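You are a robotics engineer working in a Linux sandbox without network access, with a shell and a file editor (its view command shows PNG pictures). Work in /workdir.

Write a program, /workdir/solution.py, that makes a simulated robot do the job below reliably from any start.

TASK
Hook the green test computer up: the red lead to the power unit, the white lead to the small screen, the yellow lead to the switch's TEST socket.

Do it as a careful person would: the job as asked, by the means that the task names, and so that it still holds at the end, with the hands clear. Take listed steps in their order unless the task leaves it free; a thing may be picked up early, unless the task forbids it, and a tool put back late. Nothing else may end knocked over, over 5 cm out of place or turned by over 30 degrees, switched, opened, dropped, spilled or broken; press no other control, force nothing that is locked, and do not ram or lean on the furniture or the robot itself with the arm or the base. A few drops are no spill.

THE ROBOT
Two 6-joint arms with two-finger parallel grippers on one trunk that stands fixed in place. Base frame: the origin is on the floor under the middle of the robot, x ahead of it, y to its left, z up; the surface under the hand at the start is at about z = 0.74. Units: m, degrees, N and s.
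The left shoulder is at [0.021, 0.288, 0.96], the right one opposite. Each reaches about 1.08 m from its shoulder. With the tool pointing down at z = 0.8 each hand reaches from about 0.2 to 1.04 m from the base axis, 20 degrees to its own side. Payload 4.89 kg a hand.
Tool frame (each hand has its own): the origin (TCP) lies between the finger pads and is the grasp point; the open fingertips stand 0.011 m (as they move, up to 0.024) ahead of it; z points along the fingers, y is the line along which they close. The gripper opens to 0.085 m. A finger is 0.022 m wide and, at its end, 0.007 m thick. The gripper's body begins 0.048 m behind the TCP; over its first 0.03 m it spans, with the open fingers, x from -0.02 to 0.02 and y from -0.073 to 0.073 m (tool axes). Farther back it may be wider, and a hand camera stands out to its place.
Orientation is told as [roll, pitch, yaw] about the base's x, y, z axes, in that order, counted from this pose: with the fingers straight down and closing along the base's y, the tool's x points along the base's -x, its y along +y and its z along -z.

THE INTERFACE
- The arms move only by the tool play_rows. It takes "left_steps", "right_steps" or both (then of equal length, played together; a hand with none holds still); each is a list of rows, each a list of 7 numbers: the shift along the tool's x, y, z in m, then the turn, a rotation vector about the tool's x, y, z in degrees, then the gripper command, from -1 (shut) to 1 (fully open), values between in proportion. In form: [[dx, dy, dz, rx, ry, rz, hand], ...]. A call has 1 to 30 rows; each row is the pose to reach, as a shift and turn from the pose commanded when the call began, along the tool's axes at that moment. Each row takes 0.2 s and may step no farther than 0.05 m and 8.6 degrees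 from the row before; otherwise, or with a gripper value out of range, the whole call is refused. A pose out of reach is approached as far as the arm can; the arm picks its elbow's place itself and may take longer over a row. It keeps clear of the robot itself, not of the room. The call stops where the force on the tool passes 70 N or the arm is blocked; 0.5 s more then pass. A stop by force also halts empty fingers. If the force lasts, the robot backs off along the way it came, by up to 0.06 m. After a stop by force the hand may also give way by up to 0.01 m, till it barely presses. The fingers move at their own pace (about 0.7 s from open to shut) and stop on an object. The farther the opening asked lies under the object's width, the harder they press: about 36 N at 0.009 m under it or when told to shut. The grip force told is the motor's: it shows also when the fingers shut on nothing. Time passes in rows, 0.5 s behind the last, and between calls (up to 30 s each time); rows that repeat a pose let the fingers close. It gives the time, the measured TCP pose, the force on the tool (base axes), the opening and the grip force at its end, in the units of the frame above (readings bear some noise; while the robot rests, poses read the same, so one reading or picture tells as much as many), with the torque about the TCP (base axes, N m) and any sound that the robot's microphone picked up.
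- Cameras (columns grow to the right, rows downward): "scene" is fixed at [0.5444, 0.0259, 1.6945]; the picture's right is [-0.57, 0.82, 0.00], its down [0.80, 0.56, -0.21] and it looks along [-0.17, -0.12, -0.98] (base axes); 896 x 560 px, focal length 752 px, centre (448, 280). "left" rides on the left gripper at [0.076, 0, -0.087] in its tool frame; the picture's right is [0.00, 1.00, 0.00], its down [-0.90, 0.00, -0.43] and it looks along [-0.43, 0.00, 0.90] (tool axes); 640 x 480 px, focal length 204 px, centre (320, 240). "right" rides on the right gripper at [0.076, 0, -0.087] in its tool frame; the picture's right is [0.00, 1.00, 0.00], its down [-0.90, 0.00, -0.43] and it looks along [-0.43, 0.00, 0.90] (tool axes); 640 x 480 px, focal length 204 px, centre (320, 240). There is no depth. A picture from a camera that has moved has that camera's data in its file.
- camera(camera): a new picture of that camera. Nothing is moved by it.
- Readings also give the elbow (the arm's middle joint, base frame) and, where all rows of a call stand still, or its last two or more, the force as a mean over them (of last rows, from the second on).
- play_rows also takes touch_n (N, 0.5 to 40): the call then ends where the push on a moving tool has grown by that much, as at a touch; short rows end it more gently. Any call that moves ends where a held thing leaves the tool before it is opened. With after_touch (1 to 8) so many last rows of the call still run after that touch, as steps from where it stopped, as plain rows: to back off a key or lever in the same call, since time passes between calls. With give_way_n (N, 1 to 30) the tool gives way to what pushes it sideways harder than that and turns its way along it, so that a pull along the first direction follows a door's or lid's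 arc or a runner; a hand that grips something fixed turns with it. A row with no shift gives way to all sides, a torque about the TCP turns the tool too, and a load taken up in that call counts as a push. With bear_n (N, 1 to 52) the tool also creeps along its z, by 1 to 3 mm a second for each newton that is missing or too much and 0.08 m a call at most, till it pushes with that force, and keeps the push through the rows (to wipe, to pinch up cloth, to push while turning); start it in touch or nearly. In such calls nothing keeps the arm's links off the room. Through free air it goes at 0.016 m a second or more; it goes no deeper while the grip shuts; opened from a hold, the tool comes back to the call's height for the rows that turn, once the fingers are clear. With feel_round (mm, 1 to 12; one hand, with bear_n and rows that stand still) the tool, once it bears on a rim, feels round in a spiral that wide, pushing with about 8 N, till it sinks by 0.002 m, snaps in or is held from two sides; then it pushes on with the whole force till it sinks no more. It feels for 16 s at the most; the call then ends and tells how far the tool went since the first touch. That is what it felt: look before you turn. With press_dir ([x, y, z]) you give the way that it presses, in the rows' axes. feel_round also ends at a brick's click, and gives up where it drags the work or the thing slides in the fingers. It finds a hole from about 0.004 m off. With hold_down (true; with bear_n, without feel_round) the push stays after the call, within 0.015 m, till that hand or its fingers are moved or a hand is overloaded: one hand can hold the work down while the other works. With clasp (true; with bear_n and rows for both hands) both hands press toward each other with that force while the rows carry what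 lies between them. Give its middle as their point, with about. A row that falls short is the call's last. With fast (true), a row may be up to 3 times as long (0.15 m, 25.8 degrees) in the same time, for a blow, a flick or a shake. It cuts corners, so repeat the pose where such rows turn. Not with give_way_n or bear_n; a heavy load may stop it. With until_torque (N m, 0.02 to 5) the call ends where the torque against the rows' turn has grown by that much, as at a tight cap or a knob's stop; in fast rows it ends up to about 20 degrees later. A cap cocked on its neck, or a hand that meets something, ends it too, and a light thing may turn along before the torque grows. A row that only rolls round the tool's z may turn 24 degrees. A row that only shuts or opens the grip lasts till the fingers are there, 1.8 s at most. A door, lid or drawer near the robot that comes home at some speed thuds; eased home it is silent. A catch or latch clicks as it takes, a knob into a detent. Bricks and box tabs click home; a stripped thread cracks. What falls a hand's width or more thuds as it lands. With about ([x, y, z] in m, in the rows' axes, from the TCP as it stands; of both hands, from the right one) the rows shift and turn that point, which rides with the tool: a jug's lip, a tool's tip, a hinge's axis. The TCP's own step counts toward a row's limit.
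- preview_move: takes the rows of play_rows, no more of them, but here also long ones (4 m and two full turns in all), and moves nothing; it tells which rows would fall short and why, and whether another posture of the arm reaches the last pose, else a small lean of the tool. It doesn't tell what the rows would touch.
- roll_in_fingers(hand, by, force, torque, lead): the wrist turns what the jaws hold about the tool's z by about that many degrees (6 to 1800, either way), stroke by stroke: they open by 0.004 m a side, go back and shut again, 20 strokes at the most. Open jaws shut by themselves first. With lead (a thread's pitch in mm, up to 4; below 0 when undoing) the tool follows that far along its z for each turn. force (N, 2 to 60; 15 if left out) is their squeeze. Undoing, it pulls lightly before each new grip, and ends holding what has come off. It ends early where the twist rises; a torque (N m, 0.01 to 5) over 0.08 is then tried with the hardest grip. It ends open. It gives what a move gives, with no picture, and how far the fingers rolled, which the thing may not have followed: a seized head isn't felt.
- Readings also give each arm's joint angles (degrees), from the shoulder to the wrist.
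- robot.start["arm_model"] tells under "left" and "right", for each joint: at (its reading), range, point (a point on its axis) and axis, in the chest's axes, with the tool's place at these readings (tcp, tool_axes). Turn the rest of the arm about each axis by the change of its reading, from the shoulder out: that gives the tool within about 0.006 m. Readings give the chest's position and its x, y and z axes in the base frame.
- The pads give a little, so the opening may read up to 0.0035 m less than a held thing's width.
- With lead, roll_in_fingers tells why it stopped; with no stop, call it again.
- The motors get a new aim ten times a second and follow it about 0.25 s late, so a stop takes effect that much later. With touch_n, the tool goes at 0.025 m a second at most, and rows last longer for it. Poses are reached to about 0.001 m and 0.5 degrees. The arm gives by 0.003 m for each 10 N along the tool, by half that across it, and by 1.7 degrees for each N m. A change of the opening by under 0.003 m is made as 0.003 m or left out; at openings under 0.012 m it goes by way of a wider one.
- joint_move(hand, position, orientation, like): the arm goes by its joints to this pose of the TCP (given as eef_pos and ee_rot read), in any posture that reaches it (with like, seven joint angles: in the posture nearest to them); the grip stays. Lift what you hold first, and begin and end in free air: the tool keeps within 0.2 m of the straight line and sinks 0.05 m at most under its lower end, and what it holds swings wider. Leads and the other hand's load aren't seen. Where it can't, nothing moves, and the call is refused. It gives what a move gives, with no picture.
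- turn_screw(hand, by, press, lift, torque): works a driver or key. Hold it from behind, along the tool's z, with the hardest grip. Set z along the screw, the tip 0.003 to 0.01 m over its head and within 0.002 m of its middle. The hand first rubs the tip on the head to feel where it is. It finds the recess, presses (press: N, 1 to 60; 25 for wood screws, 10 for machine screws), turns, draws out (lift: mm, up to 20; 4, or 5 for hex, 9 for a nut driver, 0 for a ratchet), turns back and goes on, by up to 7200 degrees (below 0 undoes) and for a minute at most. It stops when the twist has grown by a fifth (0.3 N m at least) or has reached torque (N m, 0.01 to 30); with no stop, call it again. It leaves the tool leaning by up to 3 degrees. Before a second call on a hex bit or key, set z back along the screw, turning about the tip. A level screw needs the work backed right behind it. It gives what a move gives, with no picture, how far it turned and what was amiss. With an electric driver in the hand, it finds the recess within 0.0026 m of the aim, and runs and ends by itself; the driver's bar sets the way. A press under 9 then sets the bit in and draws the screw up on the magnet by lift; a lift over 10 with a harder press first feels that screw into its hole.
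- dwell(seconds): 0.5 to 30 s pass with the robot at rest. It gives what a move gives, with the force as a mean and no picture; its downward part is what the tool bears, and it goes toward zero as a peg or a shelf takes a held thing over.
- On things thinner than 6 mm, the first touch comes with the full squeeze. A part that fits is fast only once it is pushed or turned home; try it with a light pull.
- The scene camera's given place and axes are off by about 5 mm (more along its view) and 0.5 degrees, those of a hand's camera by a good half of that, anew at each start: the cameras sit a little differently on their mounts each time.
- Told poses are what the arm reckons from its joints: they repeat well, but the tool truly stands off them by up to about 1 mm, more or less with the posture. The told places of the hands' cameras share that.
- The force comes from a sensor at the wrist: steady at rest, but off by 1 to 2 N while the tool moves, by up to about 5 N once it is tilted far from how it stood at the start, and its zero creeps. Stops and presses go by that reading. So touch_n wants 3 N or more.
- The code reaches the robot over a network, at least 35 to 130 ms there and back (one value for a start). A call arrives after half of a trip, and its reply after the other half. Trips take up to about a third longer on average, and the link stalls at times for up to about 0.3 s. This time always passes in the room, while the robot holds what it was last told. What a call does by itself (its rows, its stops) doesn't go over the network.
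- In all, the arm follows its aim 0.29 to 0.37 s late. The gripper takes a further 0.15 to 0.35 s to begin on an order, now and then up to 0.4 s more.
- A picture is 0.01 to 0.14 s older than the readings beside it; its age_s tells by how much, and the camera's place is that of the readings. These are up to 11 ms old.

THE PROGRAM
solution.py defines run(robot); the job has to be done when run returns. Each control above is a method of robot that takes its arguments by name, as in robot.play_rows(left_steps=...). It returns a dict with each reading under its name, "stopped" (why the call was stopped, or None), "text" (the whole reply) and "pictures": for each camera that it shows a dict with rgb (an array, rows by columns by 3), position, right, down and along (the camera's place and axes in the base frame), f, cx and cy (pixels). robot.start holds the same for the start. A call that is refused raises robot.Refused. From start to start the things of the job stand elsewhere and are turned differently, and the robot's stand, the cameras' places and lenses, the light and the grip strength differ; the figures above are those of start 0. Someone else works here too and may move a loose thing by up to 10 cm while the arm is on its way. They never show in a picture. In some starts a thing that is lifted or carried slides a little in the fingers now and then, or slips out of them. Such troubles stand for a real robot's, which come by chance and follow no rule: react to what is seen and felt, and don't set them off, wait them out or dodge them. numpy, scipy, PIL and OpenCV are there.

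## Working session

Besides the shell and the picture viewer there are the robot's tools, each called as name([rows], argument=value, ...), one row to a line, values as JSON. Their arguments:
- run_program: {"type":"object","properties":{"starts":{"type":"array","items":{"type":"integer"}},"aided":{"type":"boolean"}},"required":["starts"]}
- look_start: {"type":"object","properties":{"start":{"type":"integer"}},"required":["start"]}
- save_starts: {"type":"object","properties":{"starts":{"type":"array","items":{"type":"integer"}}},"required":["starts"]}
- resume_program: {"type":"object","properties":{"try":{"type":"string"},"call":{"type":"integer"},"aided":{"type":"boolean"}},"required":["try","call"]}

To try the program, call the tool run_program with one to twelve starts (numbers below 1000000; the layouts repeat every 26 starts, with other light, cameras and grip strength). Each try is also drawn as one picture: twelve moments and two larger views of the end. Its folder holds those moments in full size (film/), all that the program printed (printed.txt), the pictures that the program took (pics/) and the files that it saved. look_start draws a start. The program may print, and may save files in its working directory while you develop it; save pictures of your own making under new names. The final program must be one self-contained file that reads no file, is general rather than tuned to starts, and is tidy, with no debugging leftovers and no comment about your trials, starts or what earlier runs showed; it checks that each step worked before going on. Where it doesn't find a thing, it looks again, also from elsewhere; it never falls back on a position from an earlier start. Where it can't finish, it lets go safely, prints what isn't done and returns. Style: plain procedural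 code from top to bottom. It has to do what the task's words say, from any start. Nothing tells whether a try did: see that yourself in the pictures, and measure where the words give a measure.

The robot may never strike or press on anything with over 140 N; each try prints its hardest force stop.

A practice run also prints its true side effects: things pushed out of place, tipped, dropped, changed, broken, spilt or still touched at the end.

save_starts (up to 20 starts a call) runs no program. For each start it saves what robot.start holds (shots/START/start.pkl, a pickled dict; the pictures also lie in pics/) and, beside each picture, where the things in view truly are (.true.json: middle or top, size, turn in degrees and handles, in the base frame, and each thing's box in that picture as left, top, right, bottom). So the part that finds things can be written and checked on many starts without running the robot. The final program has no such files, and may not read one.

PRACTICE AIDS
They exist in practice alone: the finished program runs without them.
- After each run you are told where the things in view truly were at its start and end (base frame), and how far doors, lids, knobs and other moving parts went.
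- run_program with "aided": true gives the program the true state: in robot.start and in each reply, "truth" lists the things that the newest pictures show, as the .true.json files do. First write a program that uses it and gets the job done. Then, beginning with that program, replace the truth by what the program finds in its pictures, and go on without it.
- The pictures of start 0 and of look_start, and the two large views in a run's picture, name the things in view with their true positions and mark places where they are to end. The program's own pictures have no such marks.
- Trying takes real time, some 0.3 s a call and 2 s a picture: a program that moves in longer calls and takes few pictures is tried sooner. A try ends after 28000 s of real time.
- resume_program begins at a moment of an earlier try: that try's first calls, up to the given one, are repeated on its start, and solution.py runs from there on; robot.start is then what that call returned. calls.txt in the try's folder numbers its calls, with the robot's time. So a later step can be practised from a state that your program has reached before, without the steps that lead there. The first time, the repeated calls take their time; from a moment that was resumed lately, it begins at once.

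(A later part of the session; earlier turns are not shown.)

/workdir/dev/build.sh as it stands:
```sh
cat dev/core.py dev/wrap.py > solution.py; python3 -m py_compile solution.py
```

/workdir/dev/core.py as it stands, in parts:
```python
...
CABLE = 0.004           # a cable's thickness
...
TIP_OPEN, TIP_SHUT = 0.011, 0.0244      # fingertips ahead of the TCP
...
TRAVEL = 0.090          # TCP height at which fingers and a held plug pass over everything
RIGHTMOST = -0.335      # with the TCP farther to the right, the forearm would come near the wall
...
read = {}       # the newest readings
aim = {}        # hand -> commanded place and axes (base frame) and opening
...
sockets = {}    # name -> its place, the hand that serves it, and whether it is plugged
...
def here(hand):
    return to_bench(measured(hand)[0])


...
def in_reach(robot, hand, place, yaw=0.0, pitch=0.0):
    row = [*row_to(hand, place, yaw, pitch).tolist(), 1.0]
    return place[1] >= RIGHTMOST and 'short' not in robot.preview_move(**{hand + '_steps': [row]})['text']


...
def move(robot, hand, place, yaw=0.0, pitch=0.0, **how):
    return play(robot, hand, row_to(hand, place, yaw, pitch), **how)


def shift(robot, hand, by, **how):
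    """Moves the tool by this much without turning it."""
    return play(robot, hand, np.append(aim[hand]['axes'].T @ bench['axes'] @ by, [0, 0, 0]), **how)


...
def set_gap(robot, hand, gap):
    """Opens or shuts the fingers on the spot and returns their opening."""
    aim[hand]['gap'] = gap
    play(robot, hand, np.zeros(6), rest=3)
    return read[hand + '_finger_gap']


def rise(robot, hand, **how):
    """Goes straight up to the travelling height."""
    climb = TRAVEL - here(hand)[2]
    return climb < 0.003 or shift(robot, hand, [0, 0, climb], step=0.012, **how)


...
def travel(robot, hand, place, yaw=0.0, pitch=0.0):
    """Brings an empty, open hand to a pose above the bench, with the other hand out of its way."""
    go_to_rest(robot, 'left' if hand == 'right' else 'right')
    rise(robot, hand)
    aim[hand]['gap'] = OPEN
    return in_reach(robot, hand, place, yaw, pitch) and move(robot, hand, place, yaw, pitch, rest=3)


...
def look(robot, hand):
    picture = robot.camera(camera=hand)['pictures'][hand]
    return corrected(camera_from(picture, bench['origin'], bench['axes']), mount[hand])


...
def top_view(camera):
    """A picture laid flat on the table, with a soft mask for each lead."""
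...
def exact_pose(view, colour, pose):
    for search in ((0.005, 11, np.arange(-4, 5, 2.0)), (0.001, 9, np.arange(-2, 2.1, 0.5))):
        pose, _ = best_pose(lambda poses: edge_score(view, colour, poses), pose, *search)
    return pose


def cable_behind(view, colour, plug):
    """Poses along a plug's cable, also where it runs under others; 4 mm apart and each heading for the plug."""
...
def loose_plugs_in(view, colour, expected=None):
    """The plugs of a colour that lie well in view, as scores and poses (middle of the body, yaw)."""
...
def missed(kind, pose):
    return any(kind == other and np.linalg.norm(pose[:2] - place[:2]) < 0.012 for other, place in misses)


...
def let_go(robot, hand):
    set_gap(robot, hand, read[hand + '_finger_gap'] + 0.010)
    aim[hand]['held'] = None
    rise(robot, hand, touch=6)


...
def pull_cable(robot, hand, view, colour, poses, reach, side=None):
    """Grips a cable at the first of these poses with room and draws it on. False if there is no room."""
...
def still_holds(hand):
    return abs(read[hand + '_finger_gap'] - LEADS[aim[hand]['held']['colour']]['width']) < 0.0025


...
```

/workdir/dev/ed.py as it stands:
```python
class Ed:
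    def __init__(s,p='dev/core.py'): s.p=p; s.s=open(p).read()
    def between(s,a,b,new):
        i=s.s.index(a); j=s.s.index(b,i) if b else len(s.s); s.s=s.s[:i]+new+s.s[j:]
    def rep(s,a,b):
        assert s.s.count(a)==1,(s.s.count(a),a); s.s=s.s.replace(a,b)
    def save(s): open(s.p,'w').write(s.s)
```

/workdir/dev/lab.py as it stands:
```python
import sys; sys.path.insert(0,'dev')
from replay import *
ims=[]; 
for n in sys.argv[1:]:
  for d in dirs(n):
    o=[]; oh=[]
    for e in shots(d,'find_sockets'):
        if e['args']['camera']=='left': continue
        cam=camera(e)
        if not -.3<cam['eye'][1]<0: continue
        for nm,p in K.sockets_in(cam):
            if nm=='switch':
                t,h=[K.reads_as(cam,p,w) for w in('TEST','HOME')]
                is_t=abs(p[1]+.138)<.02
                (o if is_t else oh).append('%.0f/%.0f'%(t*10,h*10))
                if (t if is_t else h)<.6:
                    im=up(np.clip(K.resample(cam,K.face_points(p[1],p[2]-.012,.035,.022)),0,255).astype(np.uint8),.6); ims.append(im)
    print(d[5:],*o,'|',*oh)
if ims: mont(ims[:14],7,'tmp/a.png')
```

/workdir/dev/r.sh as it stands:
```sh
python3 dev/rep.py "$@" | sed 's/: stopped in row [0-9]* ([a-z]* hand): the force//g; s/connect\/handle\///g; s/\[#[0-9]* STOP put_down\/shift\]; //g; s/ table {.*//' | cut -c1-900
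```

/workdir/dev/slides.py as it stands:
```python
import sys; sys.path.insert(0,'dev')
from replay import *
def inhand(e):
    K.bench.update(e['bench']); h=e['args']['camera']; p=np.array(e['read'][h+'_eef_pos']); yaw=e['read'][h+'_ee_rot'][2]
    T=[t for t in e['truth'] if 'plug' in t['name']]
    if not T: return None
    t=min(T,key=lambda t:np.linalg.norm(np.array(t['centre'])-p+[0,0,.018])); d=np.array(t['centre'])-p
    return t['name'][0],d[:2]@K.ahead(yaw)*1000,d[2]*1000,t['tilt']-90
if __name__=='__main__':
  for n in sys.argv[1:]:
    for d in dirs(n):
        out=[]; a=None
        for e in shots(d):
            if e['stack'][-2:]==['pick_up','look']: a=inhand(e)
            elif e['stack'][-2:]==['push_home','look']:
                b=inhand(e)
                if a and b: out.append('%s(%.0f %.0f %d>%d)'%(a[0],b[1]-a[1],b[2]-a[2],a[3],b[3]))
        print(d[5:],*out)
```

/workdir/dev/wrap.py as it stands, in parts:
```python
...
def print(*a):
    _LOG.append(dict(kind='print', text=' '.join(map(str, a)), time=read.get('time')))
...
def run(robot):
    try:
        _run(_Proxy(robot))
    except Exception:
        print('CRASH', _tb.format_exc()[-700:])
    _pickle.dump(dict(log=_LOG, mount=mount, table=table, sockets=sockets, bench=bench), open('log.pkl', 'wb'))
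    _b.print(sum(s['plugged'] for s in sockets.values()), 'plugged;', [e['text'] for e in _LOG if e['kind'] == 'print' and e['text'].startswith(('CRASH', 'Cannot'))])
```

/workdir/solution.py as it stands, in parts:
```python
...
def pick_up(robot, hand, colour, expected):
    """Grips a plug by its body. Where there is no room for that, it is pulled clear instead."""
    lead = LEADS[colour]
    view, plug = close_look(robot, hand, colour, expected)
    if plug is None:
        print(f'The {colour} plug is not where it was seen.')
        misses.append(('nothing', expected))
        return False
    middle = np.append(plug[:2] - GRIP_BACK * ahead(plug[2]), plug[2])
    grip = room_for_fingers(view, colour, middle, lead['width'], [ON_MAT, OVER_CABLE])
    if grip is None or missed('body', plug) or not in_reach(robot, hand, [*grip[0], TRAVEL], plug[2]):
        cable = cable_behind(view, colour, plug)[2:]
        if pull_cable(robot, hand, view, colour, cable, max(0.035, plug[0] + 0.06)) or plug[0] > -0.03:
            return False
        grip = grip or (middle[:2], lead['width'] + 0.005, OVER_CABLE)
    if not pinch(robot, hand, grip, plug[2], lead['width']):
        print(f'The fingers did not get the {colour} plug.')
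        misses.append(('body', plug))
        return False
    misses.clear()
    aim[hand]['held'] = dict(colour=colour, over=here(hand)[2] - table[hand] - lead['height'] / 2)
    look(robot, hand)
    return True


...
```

```bash
cd /workdir && python3 dev/lab.py 12 13 14 | cut -c1-70 | paste - - ; python3 - <<'E'
import sys; sys.path.insert(0,'dev')
from ed import Ed
e=Ed()
e.between("def hand_for(","def let_go(",'''def stance_over(plug):
    """The place and yaw from which a hand looks down on a plug, clear of the units and of the wall."""
    return [min(plug[0], -0.01), max(plug[1], RIGHTMOST), TRAVEL], np.clip(plug[2], -45, 45)


def hand_for(robot, plug, wanted):
    """The wanted hand if it reaches down to this plug, else the other one if that does."""
    place, yaw = stance_over(plug)
    for hand in (wanted, 'left' if wanted == 'right' else 'right'):
        if all(in_reach(robot, hand, [*place[:2], z], yaw) for z in (TRAVEL, TIP_SHUT)):
            return hand
    return None


def close_look(robot, hand, colour, plug):
    """The view from right above a plug and the plug's exact pose, which is None if it isn't there."""
    travel(robot, hand, *stance_over(plug))
    view = top_view(look(robot, hand))
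    for _, pose in loose_plugs_in(view, colour, plug):
        if np.linalg.norm(pose[:2] - plug[:2]) < 0.025:
            return view, exact_pose(view, colour, pose) if pose[0] < -0.01 else pose
    return view, None


''')
e.rep("hand_for(robot, plug, np.clip(plug[2], -45, 45), sockets[name]['hand'])","hand_for(robot, plug, sockets[name]['hand'])")
e.rep("if shift(robot, hand, [back, aside, 0.003], step=0.006, touch=4):","if shift(robot, hand, [back, max(aside, RIGHTMOST - start[1]), 0.003], step=0.006, touch=4):")
e.rep("""    if grip is None or missed('body', plug) or not in_reach(robot, hand, [*grip[0], TRAVEL], plug[2]):
        cable = cable_behind(view, colour, plug)[2:]
        if pull_cable(robot, hand, view, colour, cable, max(0.035, plug[0] + 0.06)) or plug[0] > -0.03:
            return False
""","""    reached = in_reach(robot, hand, [*middle[:2], TRAVEL], plug[2])
    if grip is None or missed('body', plug) or not reached:
        reach = max(0.035, plug[0] + 0.06, RIGHTMOST + 0.03 - plug[1])
        pulled = pull_cable(robot, hand, view, colour, cable_behind(view, colour, plug)[2:], reach)
        if pulled or not reached or plug[0] > -0.03:
            return False
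""")
e.rep("""    held = aim[hand]['held']
    if still_holds(hand):
        z = table""","""    held = aim[hand]['held']
    if read[hand + '_finger_gap'] > CABLE / 2:
        z = table""")
e.save()
E
cat > dev/drop.py <<'E'


# ======== fault injection (development only): open the fingers in mid-carry
_carry = carry
_n = [0]
def carry(robot, hand, place):
    _n[0] += 1
    if _n[0] % 3 == int(abs(read['left_eef_pos'][0] * 0 + robot.start['right_eef_pos'][0]) * 1e4) % 3 and _n[0] < 10:
        rise(robot, hand, touch=8)
        f = [0.0, 1.0, 0.5][(_n[0] // 3) % 3]
        p = here(hand)
        if f: move(robot, hand, [*(p[:2] + f * (np.array(place[:2]) - p[:2])), TRAVEL], step=0.01, touch=8)
        print('DROP', aim[hand]['held']['colour'])
        set_gap(robot, hand, read[hand + '_finger_gap'] + 0.004); set_gap(robot, hand, 0)
    return _carry(robot, hand, place)
E
cat dev/core.py dev/drop.py dev/wrap.py > solution.py; python3 -c "import ast;ast.parse(open('solution.py').read())"
```

```text
012_start26 9/-0 9/-0 9/-0 | 0/8 0/8	012_start27 8/-1 8/-0 | -2/8 -0/8
012_start28 9/-1 9/-0 | 0/9 1/8	012_start30 9/-0 9/-0 9/-0 | -0/9
012_start31 9/-0 9/-0 | -1/8 -1/8	012_start35 8/-0 7/-1 8/-0 | -2/7 -1/7
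012_start36 8/-0 8/-0 9/-0 | -1/8 -1/8	012_start41 8/-1 9/-0 | -0/9 0/8
012_start42 9/-0 10/-0 | -0/9 -0/9	012_start43 8/-0 7/-1 7/-0 | -2/7 -2/7
012_start46 9/-1 9/0 | 0/9 1/8	012_start50 8/-1 9/-0 | -1/7 -1/8
013_start29 9/-0 9/-0 | 1/9 0/9	013_start32 9/-0 9/-0 | -1/8 -1/8
013_start33 9/-0 9/-0 9/-0 | -0/8 -0/8	013_start34 9/-0 9/-0 9/-0 | 0/9 1/8
013_start37 8/-0 8/-0 | -1/8 -1/7	013_start38 9/-0 9/-0 | -0/9 -0/8
013_start39 8/-0 9/-0 | -1/8 -1/7	013_start40 9/-0 9/-1 9/-0 | -1/8 1/8
013_start44 9/-0 9/-0 9/-0 | 0/9 1/8	013_start45 9/-0 9/-0 | -1/8 -1/8
013_start47 9/-0 9/-0 | -1/8 -1/8	013_start68 9/-1 9/-0 | -1/8 -1/8
014_start31 9/-1 9/-0 | -0/8 -0/8	014_start44 9/-0 9/-0 | 1/9 -0/8
014_start48 9/-0 9/-0 | -1/9 -0/8	014_start49 8/-0 8/-0 8/-0 | -2/8 -1/8
014_start51 9/-0 9/-1 9/-0 9/-1 9/-1 | 0/8 1/8 1/9 1/8 1/8	014_start68 9/-0 9/-1 9/-0 | -0/8 0/8
```

run_program(starts=[52,54,58,59,64,66,71,77], aided=true)

```text
start 52: the program ran to its end; ended at 653 s after 465 calls; force stops 0; side effects: none; picture: runs/015_start52/film.png
truly, at the start (base frame, m): red lead middle [0.446, 0.004, 0.743]; red plug middle [0.519, 0.073, 0.746], turned -75.0 degrees; red plug middle [0.539, -0.025, 0.746], turned -77.0 degrees; white lead middle [0.421, -0.122, 0.743]; white plug middle [0.525, 0.028, 0.746], turned -85.0 degrees; white plug middle [0.535, -0.261, 0.746], turned -89.0 degrees; yellow lead middle [0.456, -0.117, 0.743]; yellow plug middle [0.533, -0.073, 0.746], turned -89.0 degrees; yellow plug middle [0.534, -0.159, 0.746], turned -89.0 degrees; red tray middle [0.47, 0.285, 0.753], turned -90.0 degrees; pencil middle [0.685, 0.255, 0.744], turned 8.0 degrees; parts bin middle [0.69, 0.4, 0.802], turned -90.0 degrees
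truly, at the end (base frame, m): red lead middle [0.47, 0.04, 0.766]; red plug middle [0.554, 0.09, 0.776], turned -90.0 degrees; red plug middle [0.554, -0.01, 0.776], turned -90.0 degrees; white lead middle [0.448, -0.205, 0.755]; white plug middle [0.555, -0.062, 0.776], turned -90.0 degrees; white plug middle [0.554, -0.35, 0.776], turned -90.0 degrees; yellow lead middle [0.48, -0.157, 0.769]; yellow plug middle [0.557, -0.114, 0.776], turned -90.0 degrees; yellow plug middle [0.557, -0.2, 0.776], turned -90.0 degrees; red tray middle [0.47, 0.285, 0.753], turned -90.0 degrees; parts bin middle [0.69, 0.4, 0.802], turned -90.0 degrees; pencil middle [0.685, 0.255, 0.744], turned 8.0 degrees
6 plugged; []

start 54: the program ran to its end; ended at 614 s after 419 calls; force stops 0; side effects: none; picture: runs/015_start54/film.png
truly, at the start (base frame, m): red lead middle [0.693, -0.07, 0.749]; red plug middle [0.754, 0.007, 0.746], turned -69.0 degrees; red plug middle [0.79, -0.086, 0.746], turned -69.0 degrees; white lead middle [0.552, -0.113, 0.737]; white plug middle [0.696, -0.006, 0.746], turned -107.0 degrees; white plug middle [0.614, -0.282, 0.746], turned -106.0 degrees; yellow lead middle [0.666, -0.224, 0.743]; yellow plug middle [0.753, -0.206, 0.746], turned -107.0 degrees; yellow plug middle [0.728, -0.288, 0.746], turned -107.0 degrees; red tray middle [0.72, 0.235, 0.753], turned -90.0 degrees; yellow clamp bar middle [0.61, 0.3, 0.745], turned -88.0 degrees
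truly, at the end (base frame, m): red lead middle [0.72, -0.009, 0.771]; red plug middle [0.805, 0.04, 0.775], turned -90.0 degrees; red plug middle [0.805, -0.06, 0.776], turned -90.0 degrees; white lead middle [0.699, -0.255, 0.755]; white plug middle [0.804, -0.112, 0.776], turned -90.0 degrees; white plug middle [0.805, -0.4, 0.776], turned -90.0 degrees; yellow lead middle [0.73, -0.207, 0.769]; yellow plug middle [0.807, -0.164, 0.775], turned -90.0 degrees; yellow plug middle [0.807, -0.25, 0.776], turned -90.0 degrees; yellow clamp bar middle [0.61, 0.3, 0.745], turned -88.0 degrees; battery unit case middle [0.715, 0.41, 0.765], turned -90.0 degrees; red tray middle [0.72, 0.235, 0.753], turned -90.0 degrees
6 plugged; []

start 58: the program ran to its end; ended at 498 s after 370 calls; force stops 0; side effects: none; picture: runs/015_start58/film.png
truly, at the start (base frame, m): red lead middle [0.607, 0.056, 0.743]; red plug middle [0.706, 0.063, 0.746], turned -116.0 degrees; red plug middle [0.661, -0.027, 0.746], turned -116.0 degrees; white lead middle [0.553, -0.193, 0.743]; white plug middle [0.684, -0.07, 0.746], turned -100.0 degrees; white plug middle [0.635, -0.353, 0.746], turned -100.0 degrees; yellow lead middle [0.649, -0.151, 0.743]; yellow plug middle [0.737, -0.145, 0.746], turned -115.0 degrees; yellow plug middle [0.7, -0.223, 0.746], turned -115.0 degrees; red tray middle [0.67, 0.285, 0.753], turned -90.0 degrees; yellow clamp bar middle [0.56, 0.35, 0.745], turned -88.0 degrees; pencil middle [0.885, 0.255, 0.744], turned 8.0 degrees; battery unit case middle [0.665, 0.46, 0.765], turned -90.0 degrees; parts bin middle [0.89, 0.4, 0.802], turned -90.0 degrees; blue battery middle [0.562, 0.505, 0.749], turned -2.0 degrees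; insulating tape middle [0.795, 0.54, 0.749], turned -90.0 degrees
truly, at the end (base frame, m): red lead middle [0.67, 0.041, 0.765]; red plug middle [0.755, 0.09, 0.776], turned -90.0 degrees; red plug middle [0.755, -0.01, 0.775], turned -90.0 degrees; white lead middle [0.649, -0.206, 0.755]; white plug middle [0.754, -0.062, 0.776], turned -90.0 degrees; white plug middle [0.755, -0.35, 0.776], turned -90.0 degrees; yellow lead middle [0.68, -0.157, 0.768]; yellow plug middle [0.756, -0.114, 0.776], turned -90.0 degrees; yellow plug middle [0.757, -0.2, 0.775], turned -90.0 degrees; yellow clamp bar middle [0.56, 0.35, 0.745], turned -88.0 degrees; battery unit case middle [0.665, 0.46, 0.765], turned -90.0 degrees; red tray middle [0.67, 0.285, 0.753], turned -90.0 degrees
6 plugged; []

start 59: the program ran to its end; ended at 570 s after 383 calls; force stops 0; side effects: none; picture: runs/015_start59/film.png
truly, at the start (base frame, m): red lead middle [0.726, -0.05, 0.743]; red plug middle [0.79, 0.026, 0.746], turned -70.0 degrees; red plug middle [0.824, -0.068, 0.746], turned -70.0 degrees; white lead middle [0.611, -0.251, 0.74]; white plug middle [0.67, -0.081, 0.746], turned -73.0 degrees; white plug middle [0.757, -0.356, 0.746], turned -73.0 degrees; yellow lead middle [0.754, -0.258, 0.743]; yellow plug middle [0.837, -0.227, 0.746], turned -98.0 degrees; yellow plug middle [0.825, -0.312, 0.746], turned -98.0 degrees; yellow clamp bar middle [0.66, 0.3, 0.745], turned -88.0 degrees; red tray middle [0.77, 0.235, 0.753], turned -90.0 degrees; battery unit case middle [0.765, 0.41, 0.765], turned -90.0 degrees; blue battery middle [0.662, 0.455, 0.749], turned -2.0 degrees
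truly, at the end (base frame, m): red lead middle [0.77, -0.01, 0.766]; red plug middle [0.856, 0.04, 0.776], turned -90.0 degrees; red plug middle [0.854, -0.06, 0.776], turned -90.0 degrees; white lead middle [0.749, -0.257, 0.755]; white plug middle [0.855, -0.112, 0.776], turned -90.0 degrees; white plug middle [0.855, -0.4, 0.776], turned -90.0 degrees; yellow lead middle [0.78, -0.208, 0.769]; yellow plug middle [0.856, -0.164, 0.776], turned -90.0 degrees; yellow plug middle [0.857, -0.25, 0.776], turned -90.0 degrees; yellow clamp bar middle [0.66, 0.3, 0.745], turned -88.0 degrees; battery unit case middle [0.765, 0.41, 0.765], turned -90.0 degrees; red tray middle [0.77, 0.235, 0.753], turned -90.0 degrees
6 plugged; []

start 64: the program ran to its end; ended at 520 s after 366 calls; force stops 0; side effects: none; picture: runs/015_start64/film.png
truly, at the start (base frame, m): red lead middle [0.65, -0.029, 0.743]; red plug middle [0.705, 0.053, 0.746], turned -64.0 degrees; red plug middle [0.749, -0.037, 0.746], turned -64.0 degrees; white lead middle [0.7, -0.227, 0.743]; white plug middle [0.806, -0.082, 0.746], turned -87.0 degrees; white plug middle [0.813, -0.368, 0.746], turned -90.0 degrees; yellow lead middle [0.711, -0.179, 0.743]; yellow plug middle [0.792, -0.139, 0.746], turned -92.0 degrees; yellow plug middle [0.785, -0.224, 0.746], turned -92.0 degrees; yellow clamp bar middle [0.66, 0.35, 0.745], turned -88.0 degrees; red tray middle [0.77, 0.285, 0.753], turned -90.0 degrees; battery unit case middle [0.765, 0.46, 0.765], turned -90.0 degrees; blue battery middle [0.662, 0.505, 0.749], turned -2.0 degrees
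truly, at the end (base frame, m): red lead middle [0.771, 0.04, 0.767]; red plug middle [0.856, 0.09, 0.776], turned -90.0 degrees; red plug middle [0.856, -0.01, 0.776], turned -90.0 degrees; white lead middle [0.749, -0.206, 0.755]; white plug middle [0.855, -0.062, 0.776], turned -90.0 degrees; white plug middle [0.855, -0.35, 0.776], turned -90.0 degrees; yellow lead middle [0.78, -0.157, 0.769]; yellow plug middle [0.857, -0.114, 0.776], turned -90.0 degrees; yellow plug middle [0.857, -0.2, 0.776], turned -90.0 degrees; yellow clamp bar middle [0.66, 0.35, 0.745], turned -88.0 degrees; battery unit case middle [0.765, 0.46, 0.765], turned -90.0 degrees; red tray middle [0.77, 0.285, 0.753], turned -90.0 degrees
6 plugged; []

start 66: the program ran to its end; ended at 495 s after 352 calls; force stops 0; side effects: none; picture: runs/015_start66/film.png
truly, at the start (base frame, m): red lead middle [0.646, -0.045, 0.743]; red plug middle [0.739, -0.013, 0.746], turned -101.0 degrees; red plug middle [0.72, -0.111, 0.746], turned -101.0 degrees; white lead middle [0.621, -0.321, 0.743]; white plug middle [0.722, -0.172, 0.746], turned -87.0 degrees; white plug middle [0.736, -0.46, 0.746], turned -87.0 degrees; yellow lead middle [0.675, -0.267, 0.743]; yellow plug middle [0.749, -0.219, 0.746], turned -86.0 degrees; yellow plug middle [0.755, -0.304, 0.746], turned -86.0 degrees; yellow clamp bar middle [0.61, 0.25, 0.745], turned -88.0 degrees; red tray middle [0.72, 0.185, 0.753], turned -90.0 degrees; blue battery middle [0.612, 0.405, 0.749], turned -2.0 degrees; battery unit case middle [0.715, 0.36, 0.765], turned -90.0 degrees
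truly, at the end (base frame, m): red lead middle [0.72, -0.06, 0.767]; red plug middle [0.805, -0.01, 0.776], turned -90.0 degrees; red plug middle [0.804, -0.11, 0.776], turned -90.0 degrees; white lead middle [0.699, -0.306, 0.755]; white plug middle [0.805, -0.162, 0.776], turned -90.0 degrees; white plug middle [0.805, -0.45, 0.776], turned -90.0 degrees; yellow lead middle [0.73, -0.257, 0.769]; yellow plug middle [0.807, -0.214, 0.776], turned -90.0 degrees; yellow plug middle [0.807, -0.3, 0.776], turned -90.0 degrees; yellow clamp bar middle [0.61, 0.25, 0.745], turned -88.0 degrees; battery unit case middle [0.715, 0.36, 0.765], turned -90.0 degrees; red tray middle [0.72, 0.185, 0.753], turned -90.0 degrees
6 plugged; []

start 71: the program ran to its end; ended at 514 s after 362 calls; force stops 0; side effects: none; picture: runs/015_start71/film.png
truly, at the start (base frame, m): red lead middle [0.681, -0.012, 0.743]; red plug middle [0.756, 0.052, 0.746], turned -80.0 degrees; red plug middle [0.773, -0.046, 0.746], turned -80.0 degrees; white lead middle [0.643, -0.221, 0.743]; white plug middle [0.773, -0.097, 0.746], turned -100.0 degrees; white plug middle [0.726, -0.381, 0.746], turned -99.0 degrees; yellow lead middle [0.718, -0.233, 0.743]; yellow plug middle [0.801, -0.204, 0.746], turned -100.0 degrees; yellow plug middle [0.786, -0.289, 0.746], turned -100.0 degrees; yellow clamp bar middle [0.66, 0.3, 0.745], turned -88.0 degrees; red tray middle [0.77, 0.235, 0.753], turned -90.0 degrees
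truly, at the end (base frame, m): red lead middle [0.77, -0.01, 0.766]; red plug middle [0.854, 0.04, 0.776], turned -90.0 degrees; red plug middle [0.855, -0.06, 0.776], turned -90.0 degrees; white lead middle [0.75, -0.255, 0.755]; white plug middle [0.855, -0.112, 0.776], turned -90.0 degrees; white plug middle [0.855, -0.4, 0.776], turned -90.0 degrees; yellow lead middle [0.779, -0.207, 0.77]; yellow plug middle [0.856, -0.164, 0.776], turned -90.0 degrees; yellow plug middle [0.857, -0.25, 0.776], turned -90.0 degrees; yellow clamp bar middle [0.66, 0.3, 0.745], turned -88.0 degrees; battery unit case middle [0.765, 0.41, 0.765], turned -90.0 degrees; red tray middle [0.77, 0.235, 0.753], turned -90.0 degrees
6 plugged; []

start 77: the program ran to its end; ended at 496 s after 363 calls; force stops 0; side effects: none; picture: runs/015_start77/film.png
truly, at the start (base frame, m): red lead middle [0.683, 0.012, 0.743]; red plug middle [0.76, 0.075, 0.746], turned -81.0 degrees; red plug middle [0.776, -0.024, 0.746], turned -81.0 degrees; white lead middle [0.631, -0.169, 0.742]; white plug middle [0.778, -0.065, 0.746], turned -108.0 degrees; white plug middle [0.69, -0.339, 0.746], turned -108.0 degrees; yellow lead middle [0.716, -0.221, 0.743]; yellow plug middle [0.759, -0.144, 0.746], turned -59.0 degrees; yellow plug middle [0.804, -0.218, 0.746], turned -59.0 degrees; yellow clamp bar middle [0.66, 0.35, 0.745], turned -88.0 degrees; red tray middle [0.77, 0.285, 0.753], turned -90.0 degrees; battery unit case middle [0.765, 0.46, 0.765], turned -90.0 degrees; blue battery middle [0.662, 0.505, 0.749], turned -2.0 degrees
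truly, at the end (base frame, m): red lead middle [0.77, 0.041, 0.767]; red plug middle [0.856, 0.09, 0.776], turned -90.0 degrees; red plug middle [0.854, -0.01, 0.776], turned -90.0 degrees; white lead middle [0.749, -0.205, 0.756]; white plug middle [0.854, -0.062, 0.776], turned -90.0 degrees; white plug middle [0.855, -0.35, 0.776], turned -90.0 degrees; yellow lead middle [0.779, -0.157, 0.77]; yellow plug middle [0.856, -0.114, 0.776], turned -90.0 degrees; yellow plug middle [0.856, -0.2, 0.776], turned -90.0 degrees; yellow clamp bar middle [0.66, 0.35, 0.745], turned -88.0 degrees; battery unit case middle [0.765, 0.46, 0.765], turned -90.0 degrees; red tray middle [0.77, 0.285, 0.753], turned -90.0 degrees
6 plugged; []
```

```bash
cd /workdir && sh dev/build.sh; sh dev/r.sh 15; python3 dev/torq.py 15 | awk '$3>3 || $3<-2 || $4=="--"'; python3 dev/story.py 15 52 54:"[0,1,2,3,4,5,6,7,8]"
```

```text
52 (L0) t=653 pics 83
    Laying the yellow aside; Laying the yellow aside; DROP yellow; Laying the yellow aside; Laying the white aside; DROP red; [#206 heard: thud]; red did not go home: power unit; red> power unit; red> POWER; DROP white; white did not go home: screen; white> screen; white> VIDEO; yellow> NETWORK; yellow> TEST
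54 (L2) t=614 pics 75
    Laying the white aside; DROP white; Laying the white aside; red> power unit; DROP red; red did not go home: POWER; red> POWER; white> screen; DROP white; white did not go home: VIDEO; white> VIDEO; yellow> NETWORK; yellow> TEST
58 (L6) t=498 pics 63
    DROP red; [#77 heard: thud]; red did not go home: power unit; red> power unit; red> POWER; DROP white; white did not go home: VIDEO; white> VIDEO; white> screen; DROP yellow; yellow did not go home: NETWORK; yellow> NETWORK; yellow> TEST
59 (L7) t=570 pics 65
    red> power unit; DROP red; red did not go home: POWER; red> POWER; white> screen; DROP white; white did not go home: VIDEO; Pulling the white clear; white> VIDEO; yellow> NETWORK; DROP yellow; yellow did not go home: TEST; yellow> TEST
64 (L12) t=520 pics 63
    DROP red; red did not go home: power unit; red> power unit; red> POWER; DROP white; white did not go home: VIDEO; white> VIDEO; white> screen; DROP yellow; yellow did not go home: NETWORK; yellow> NETWORK; yellow> TEST
66 (L14) t=495 pics 63
    DROP red; red did not go home: power unit; red> power unit; red> POWER; DROP white; white did not go home: VIDEO; white> VIDEO; white> screen; DROP yellow; yellow did not go home: NETWORK; yellow> NETWORK; yellow> TEST
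71 (L19) t=514 pics 62
    red> POWER; DROP red; red did not go home: power unit; red> power unit; white> screen; DROP white; white did not go home: VIDEO; white> VIDEO; yellow> NETWORK; DROP yellow; yellow did not go home: TEST; yellow> TEST
77 (L25) t=496 pics 63
    red> power unit; DROP red; red did not go home: POWER; red> POWER; white> screen; DROP white; white did not go home: VIDEO; white> VIDEO; yellow> NETWORK; DROP yellow; yellow did not go home: TEST; yellow> TEST
54 y   4 OK 4:4/-2/170 6:5/-1/-44 7:11/1/-57 7:13/1/-59 8:16/2/-12 9:21/3/98 13:13/2/174*
```

View /workdir/tmp/a.png

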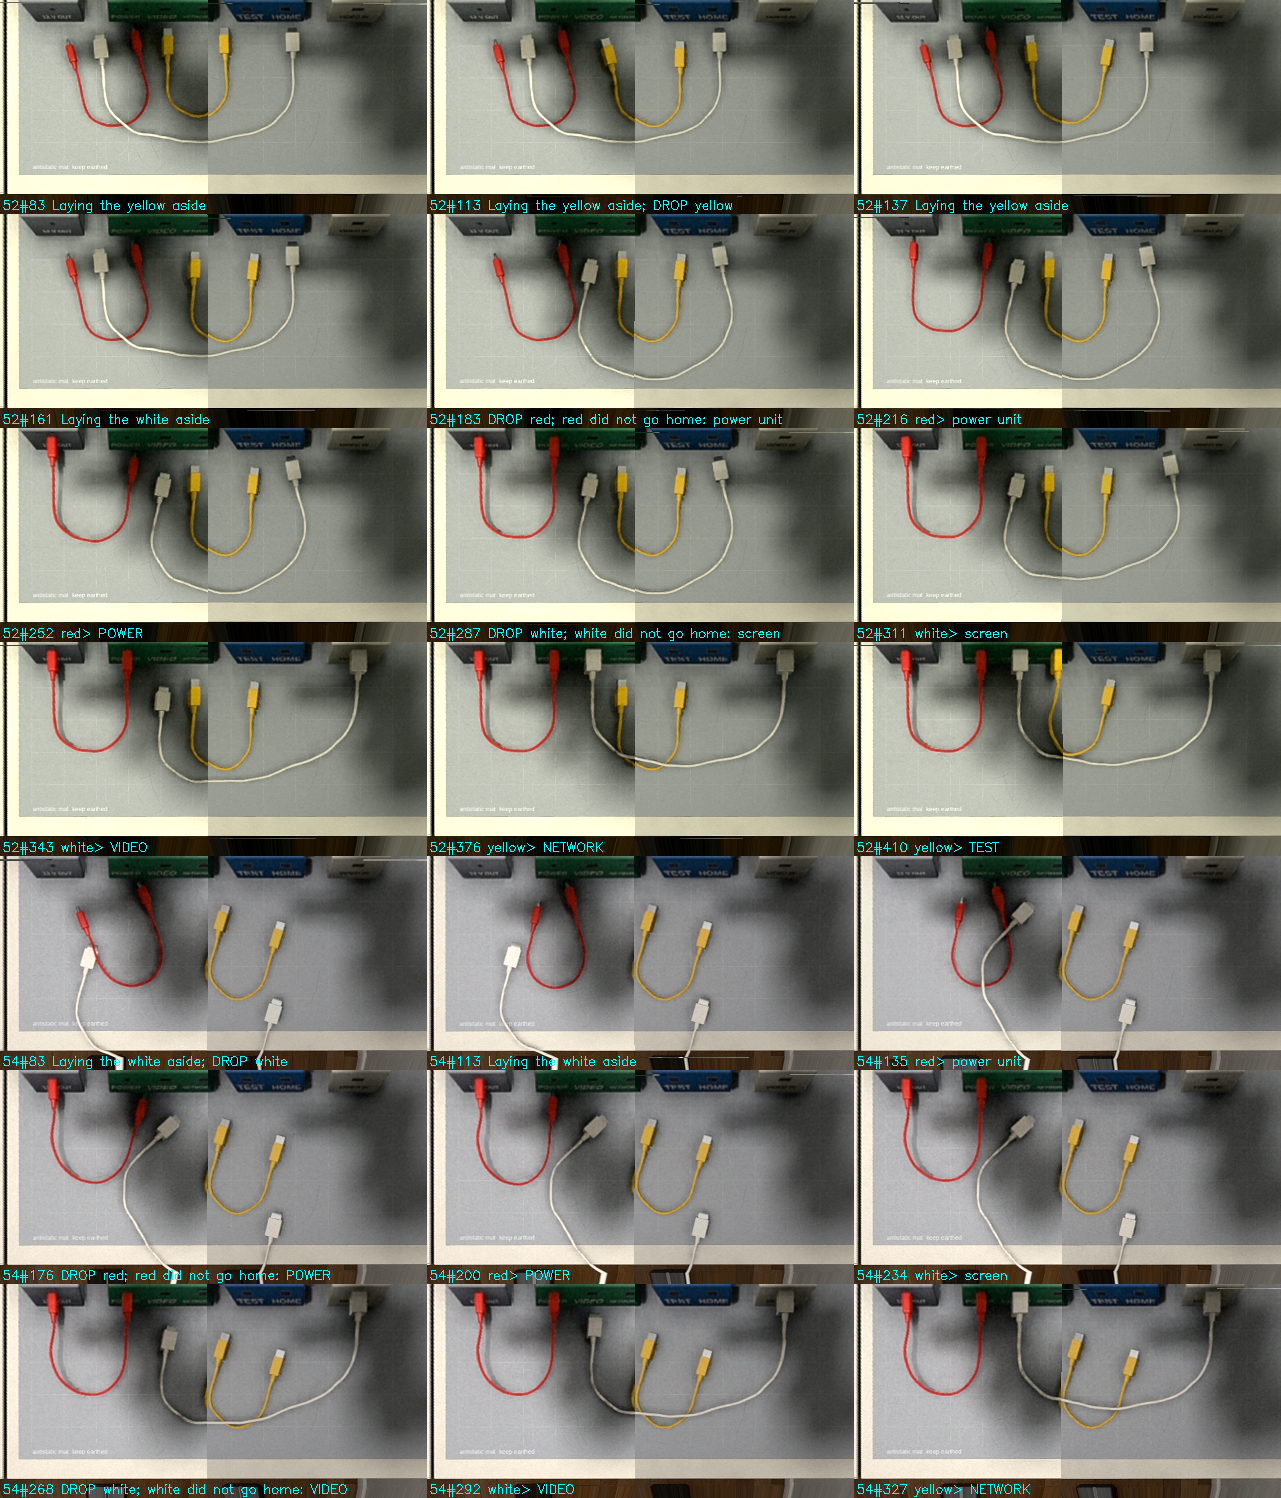

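```bash
cd /workdir && python3 - <<'E'
import sys; sys.path.insert(0,'dev')
from ed import Ed
e=Ed()
e.rep("""lead['height'] / 2)
    look(robot, hand)
""","""lead['height'] / 2)
""")
e.rep("""        return False
    look(robot, hand)
""","""        return False
""")
e.save()
e=Ed('dev/wrap.py')
e.rep("startswith(('CRASH', 'Cannot'))])","startswith(('CRASH', 'Cannot'))], *[l for e in _LOG if e['kind'] == 'play_rows' for l in e['rep']['text'].split('\\n') if 'leant' in l or 'blocked' in l])")
e.save()
E
sh dev/build.sh; python3 -c "import ast;ast.parse(open('solution.py').read())"
```

```text
(no output)
```

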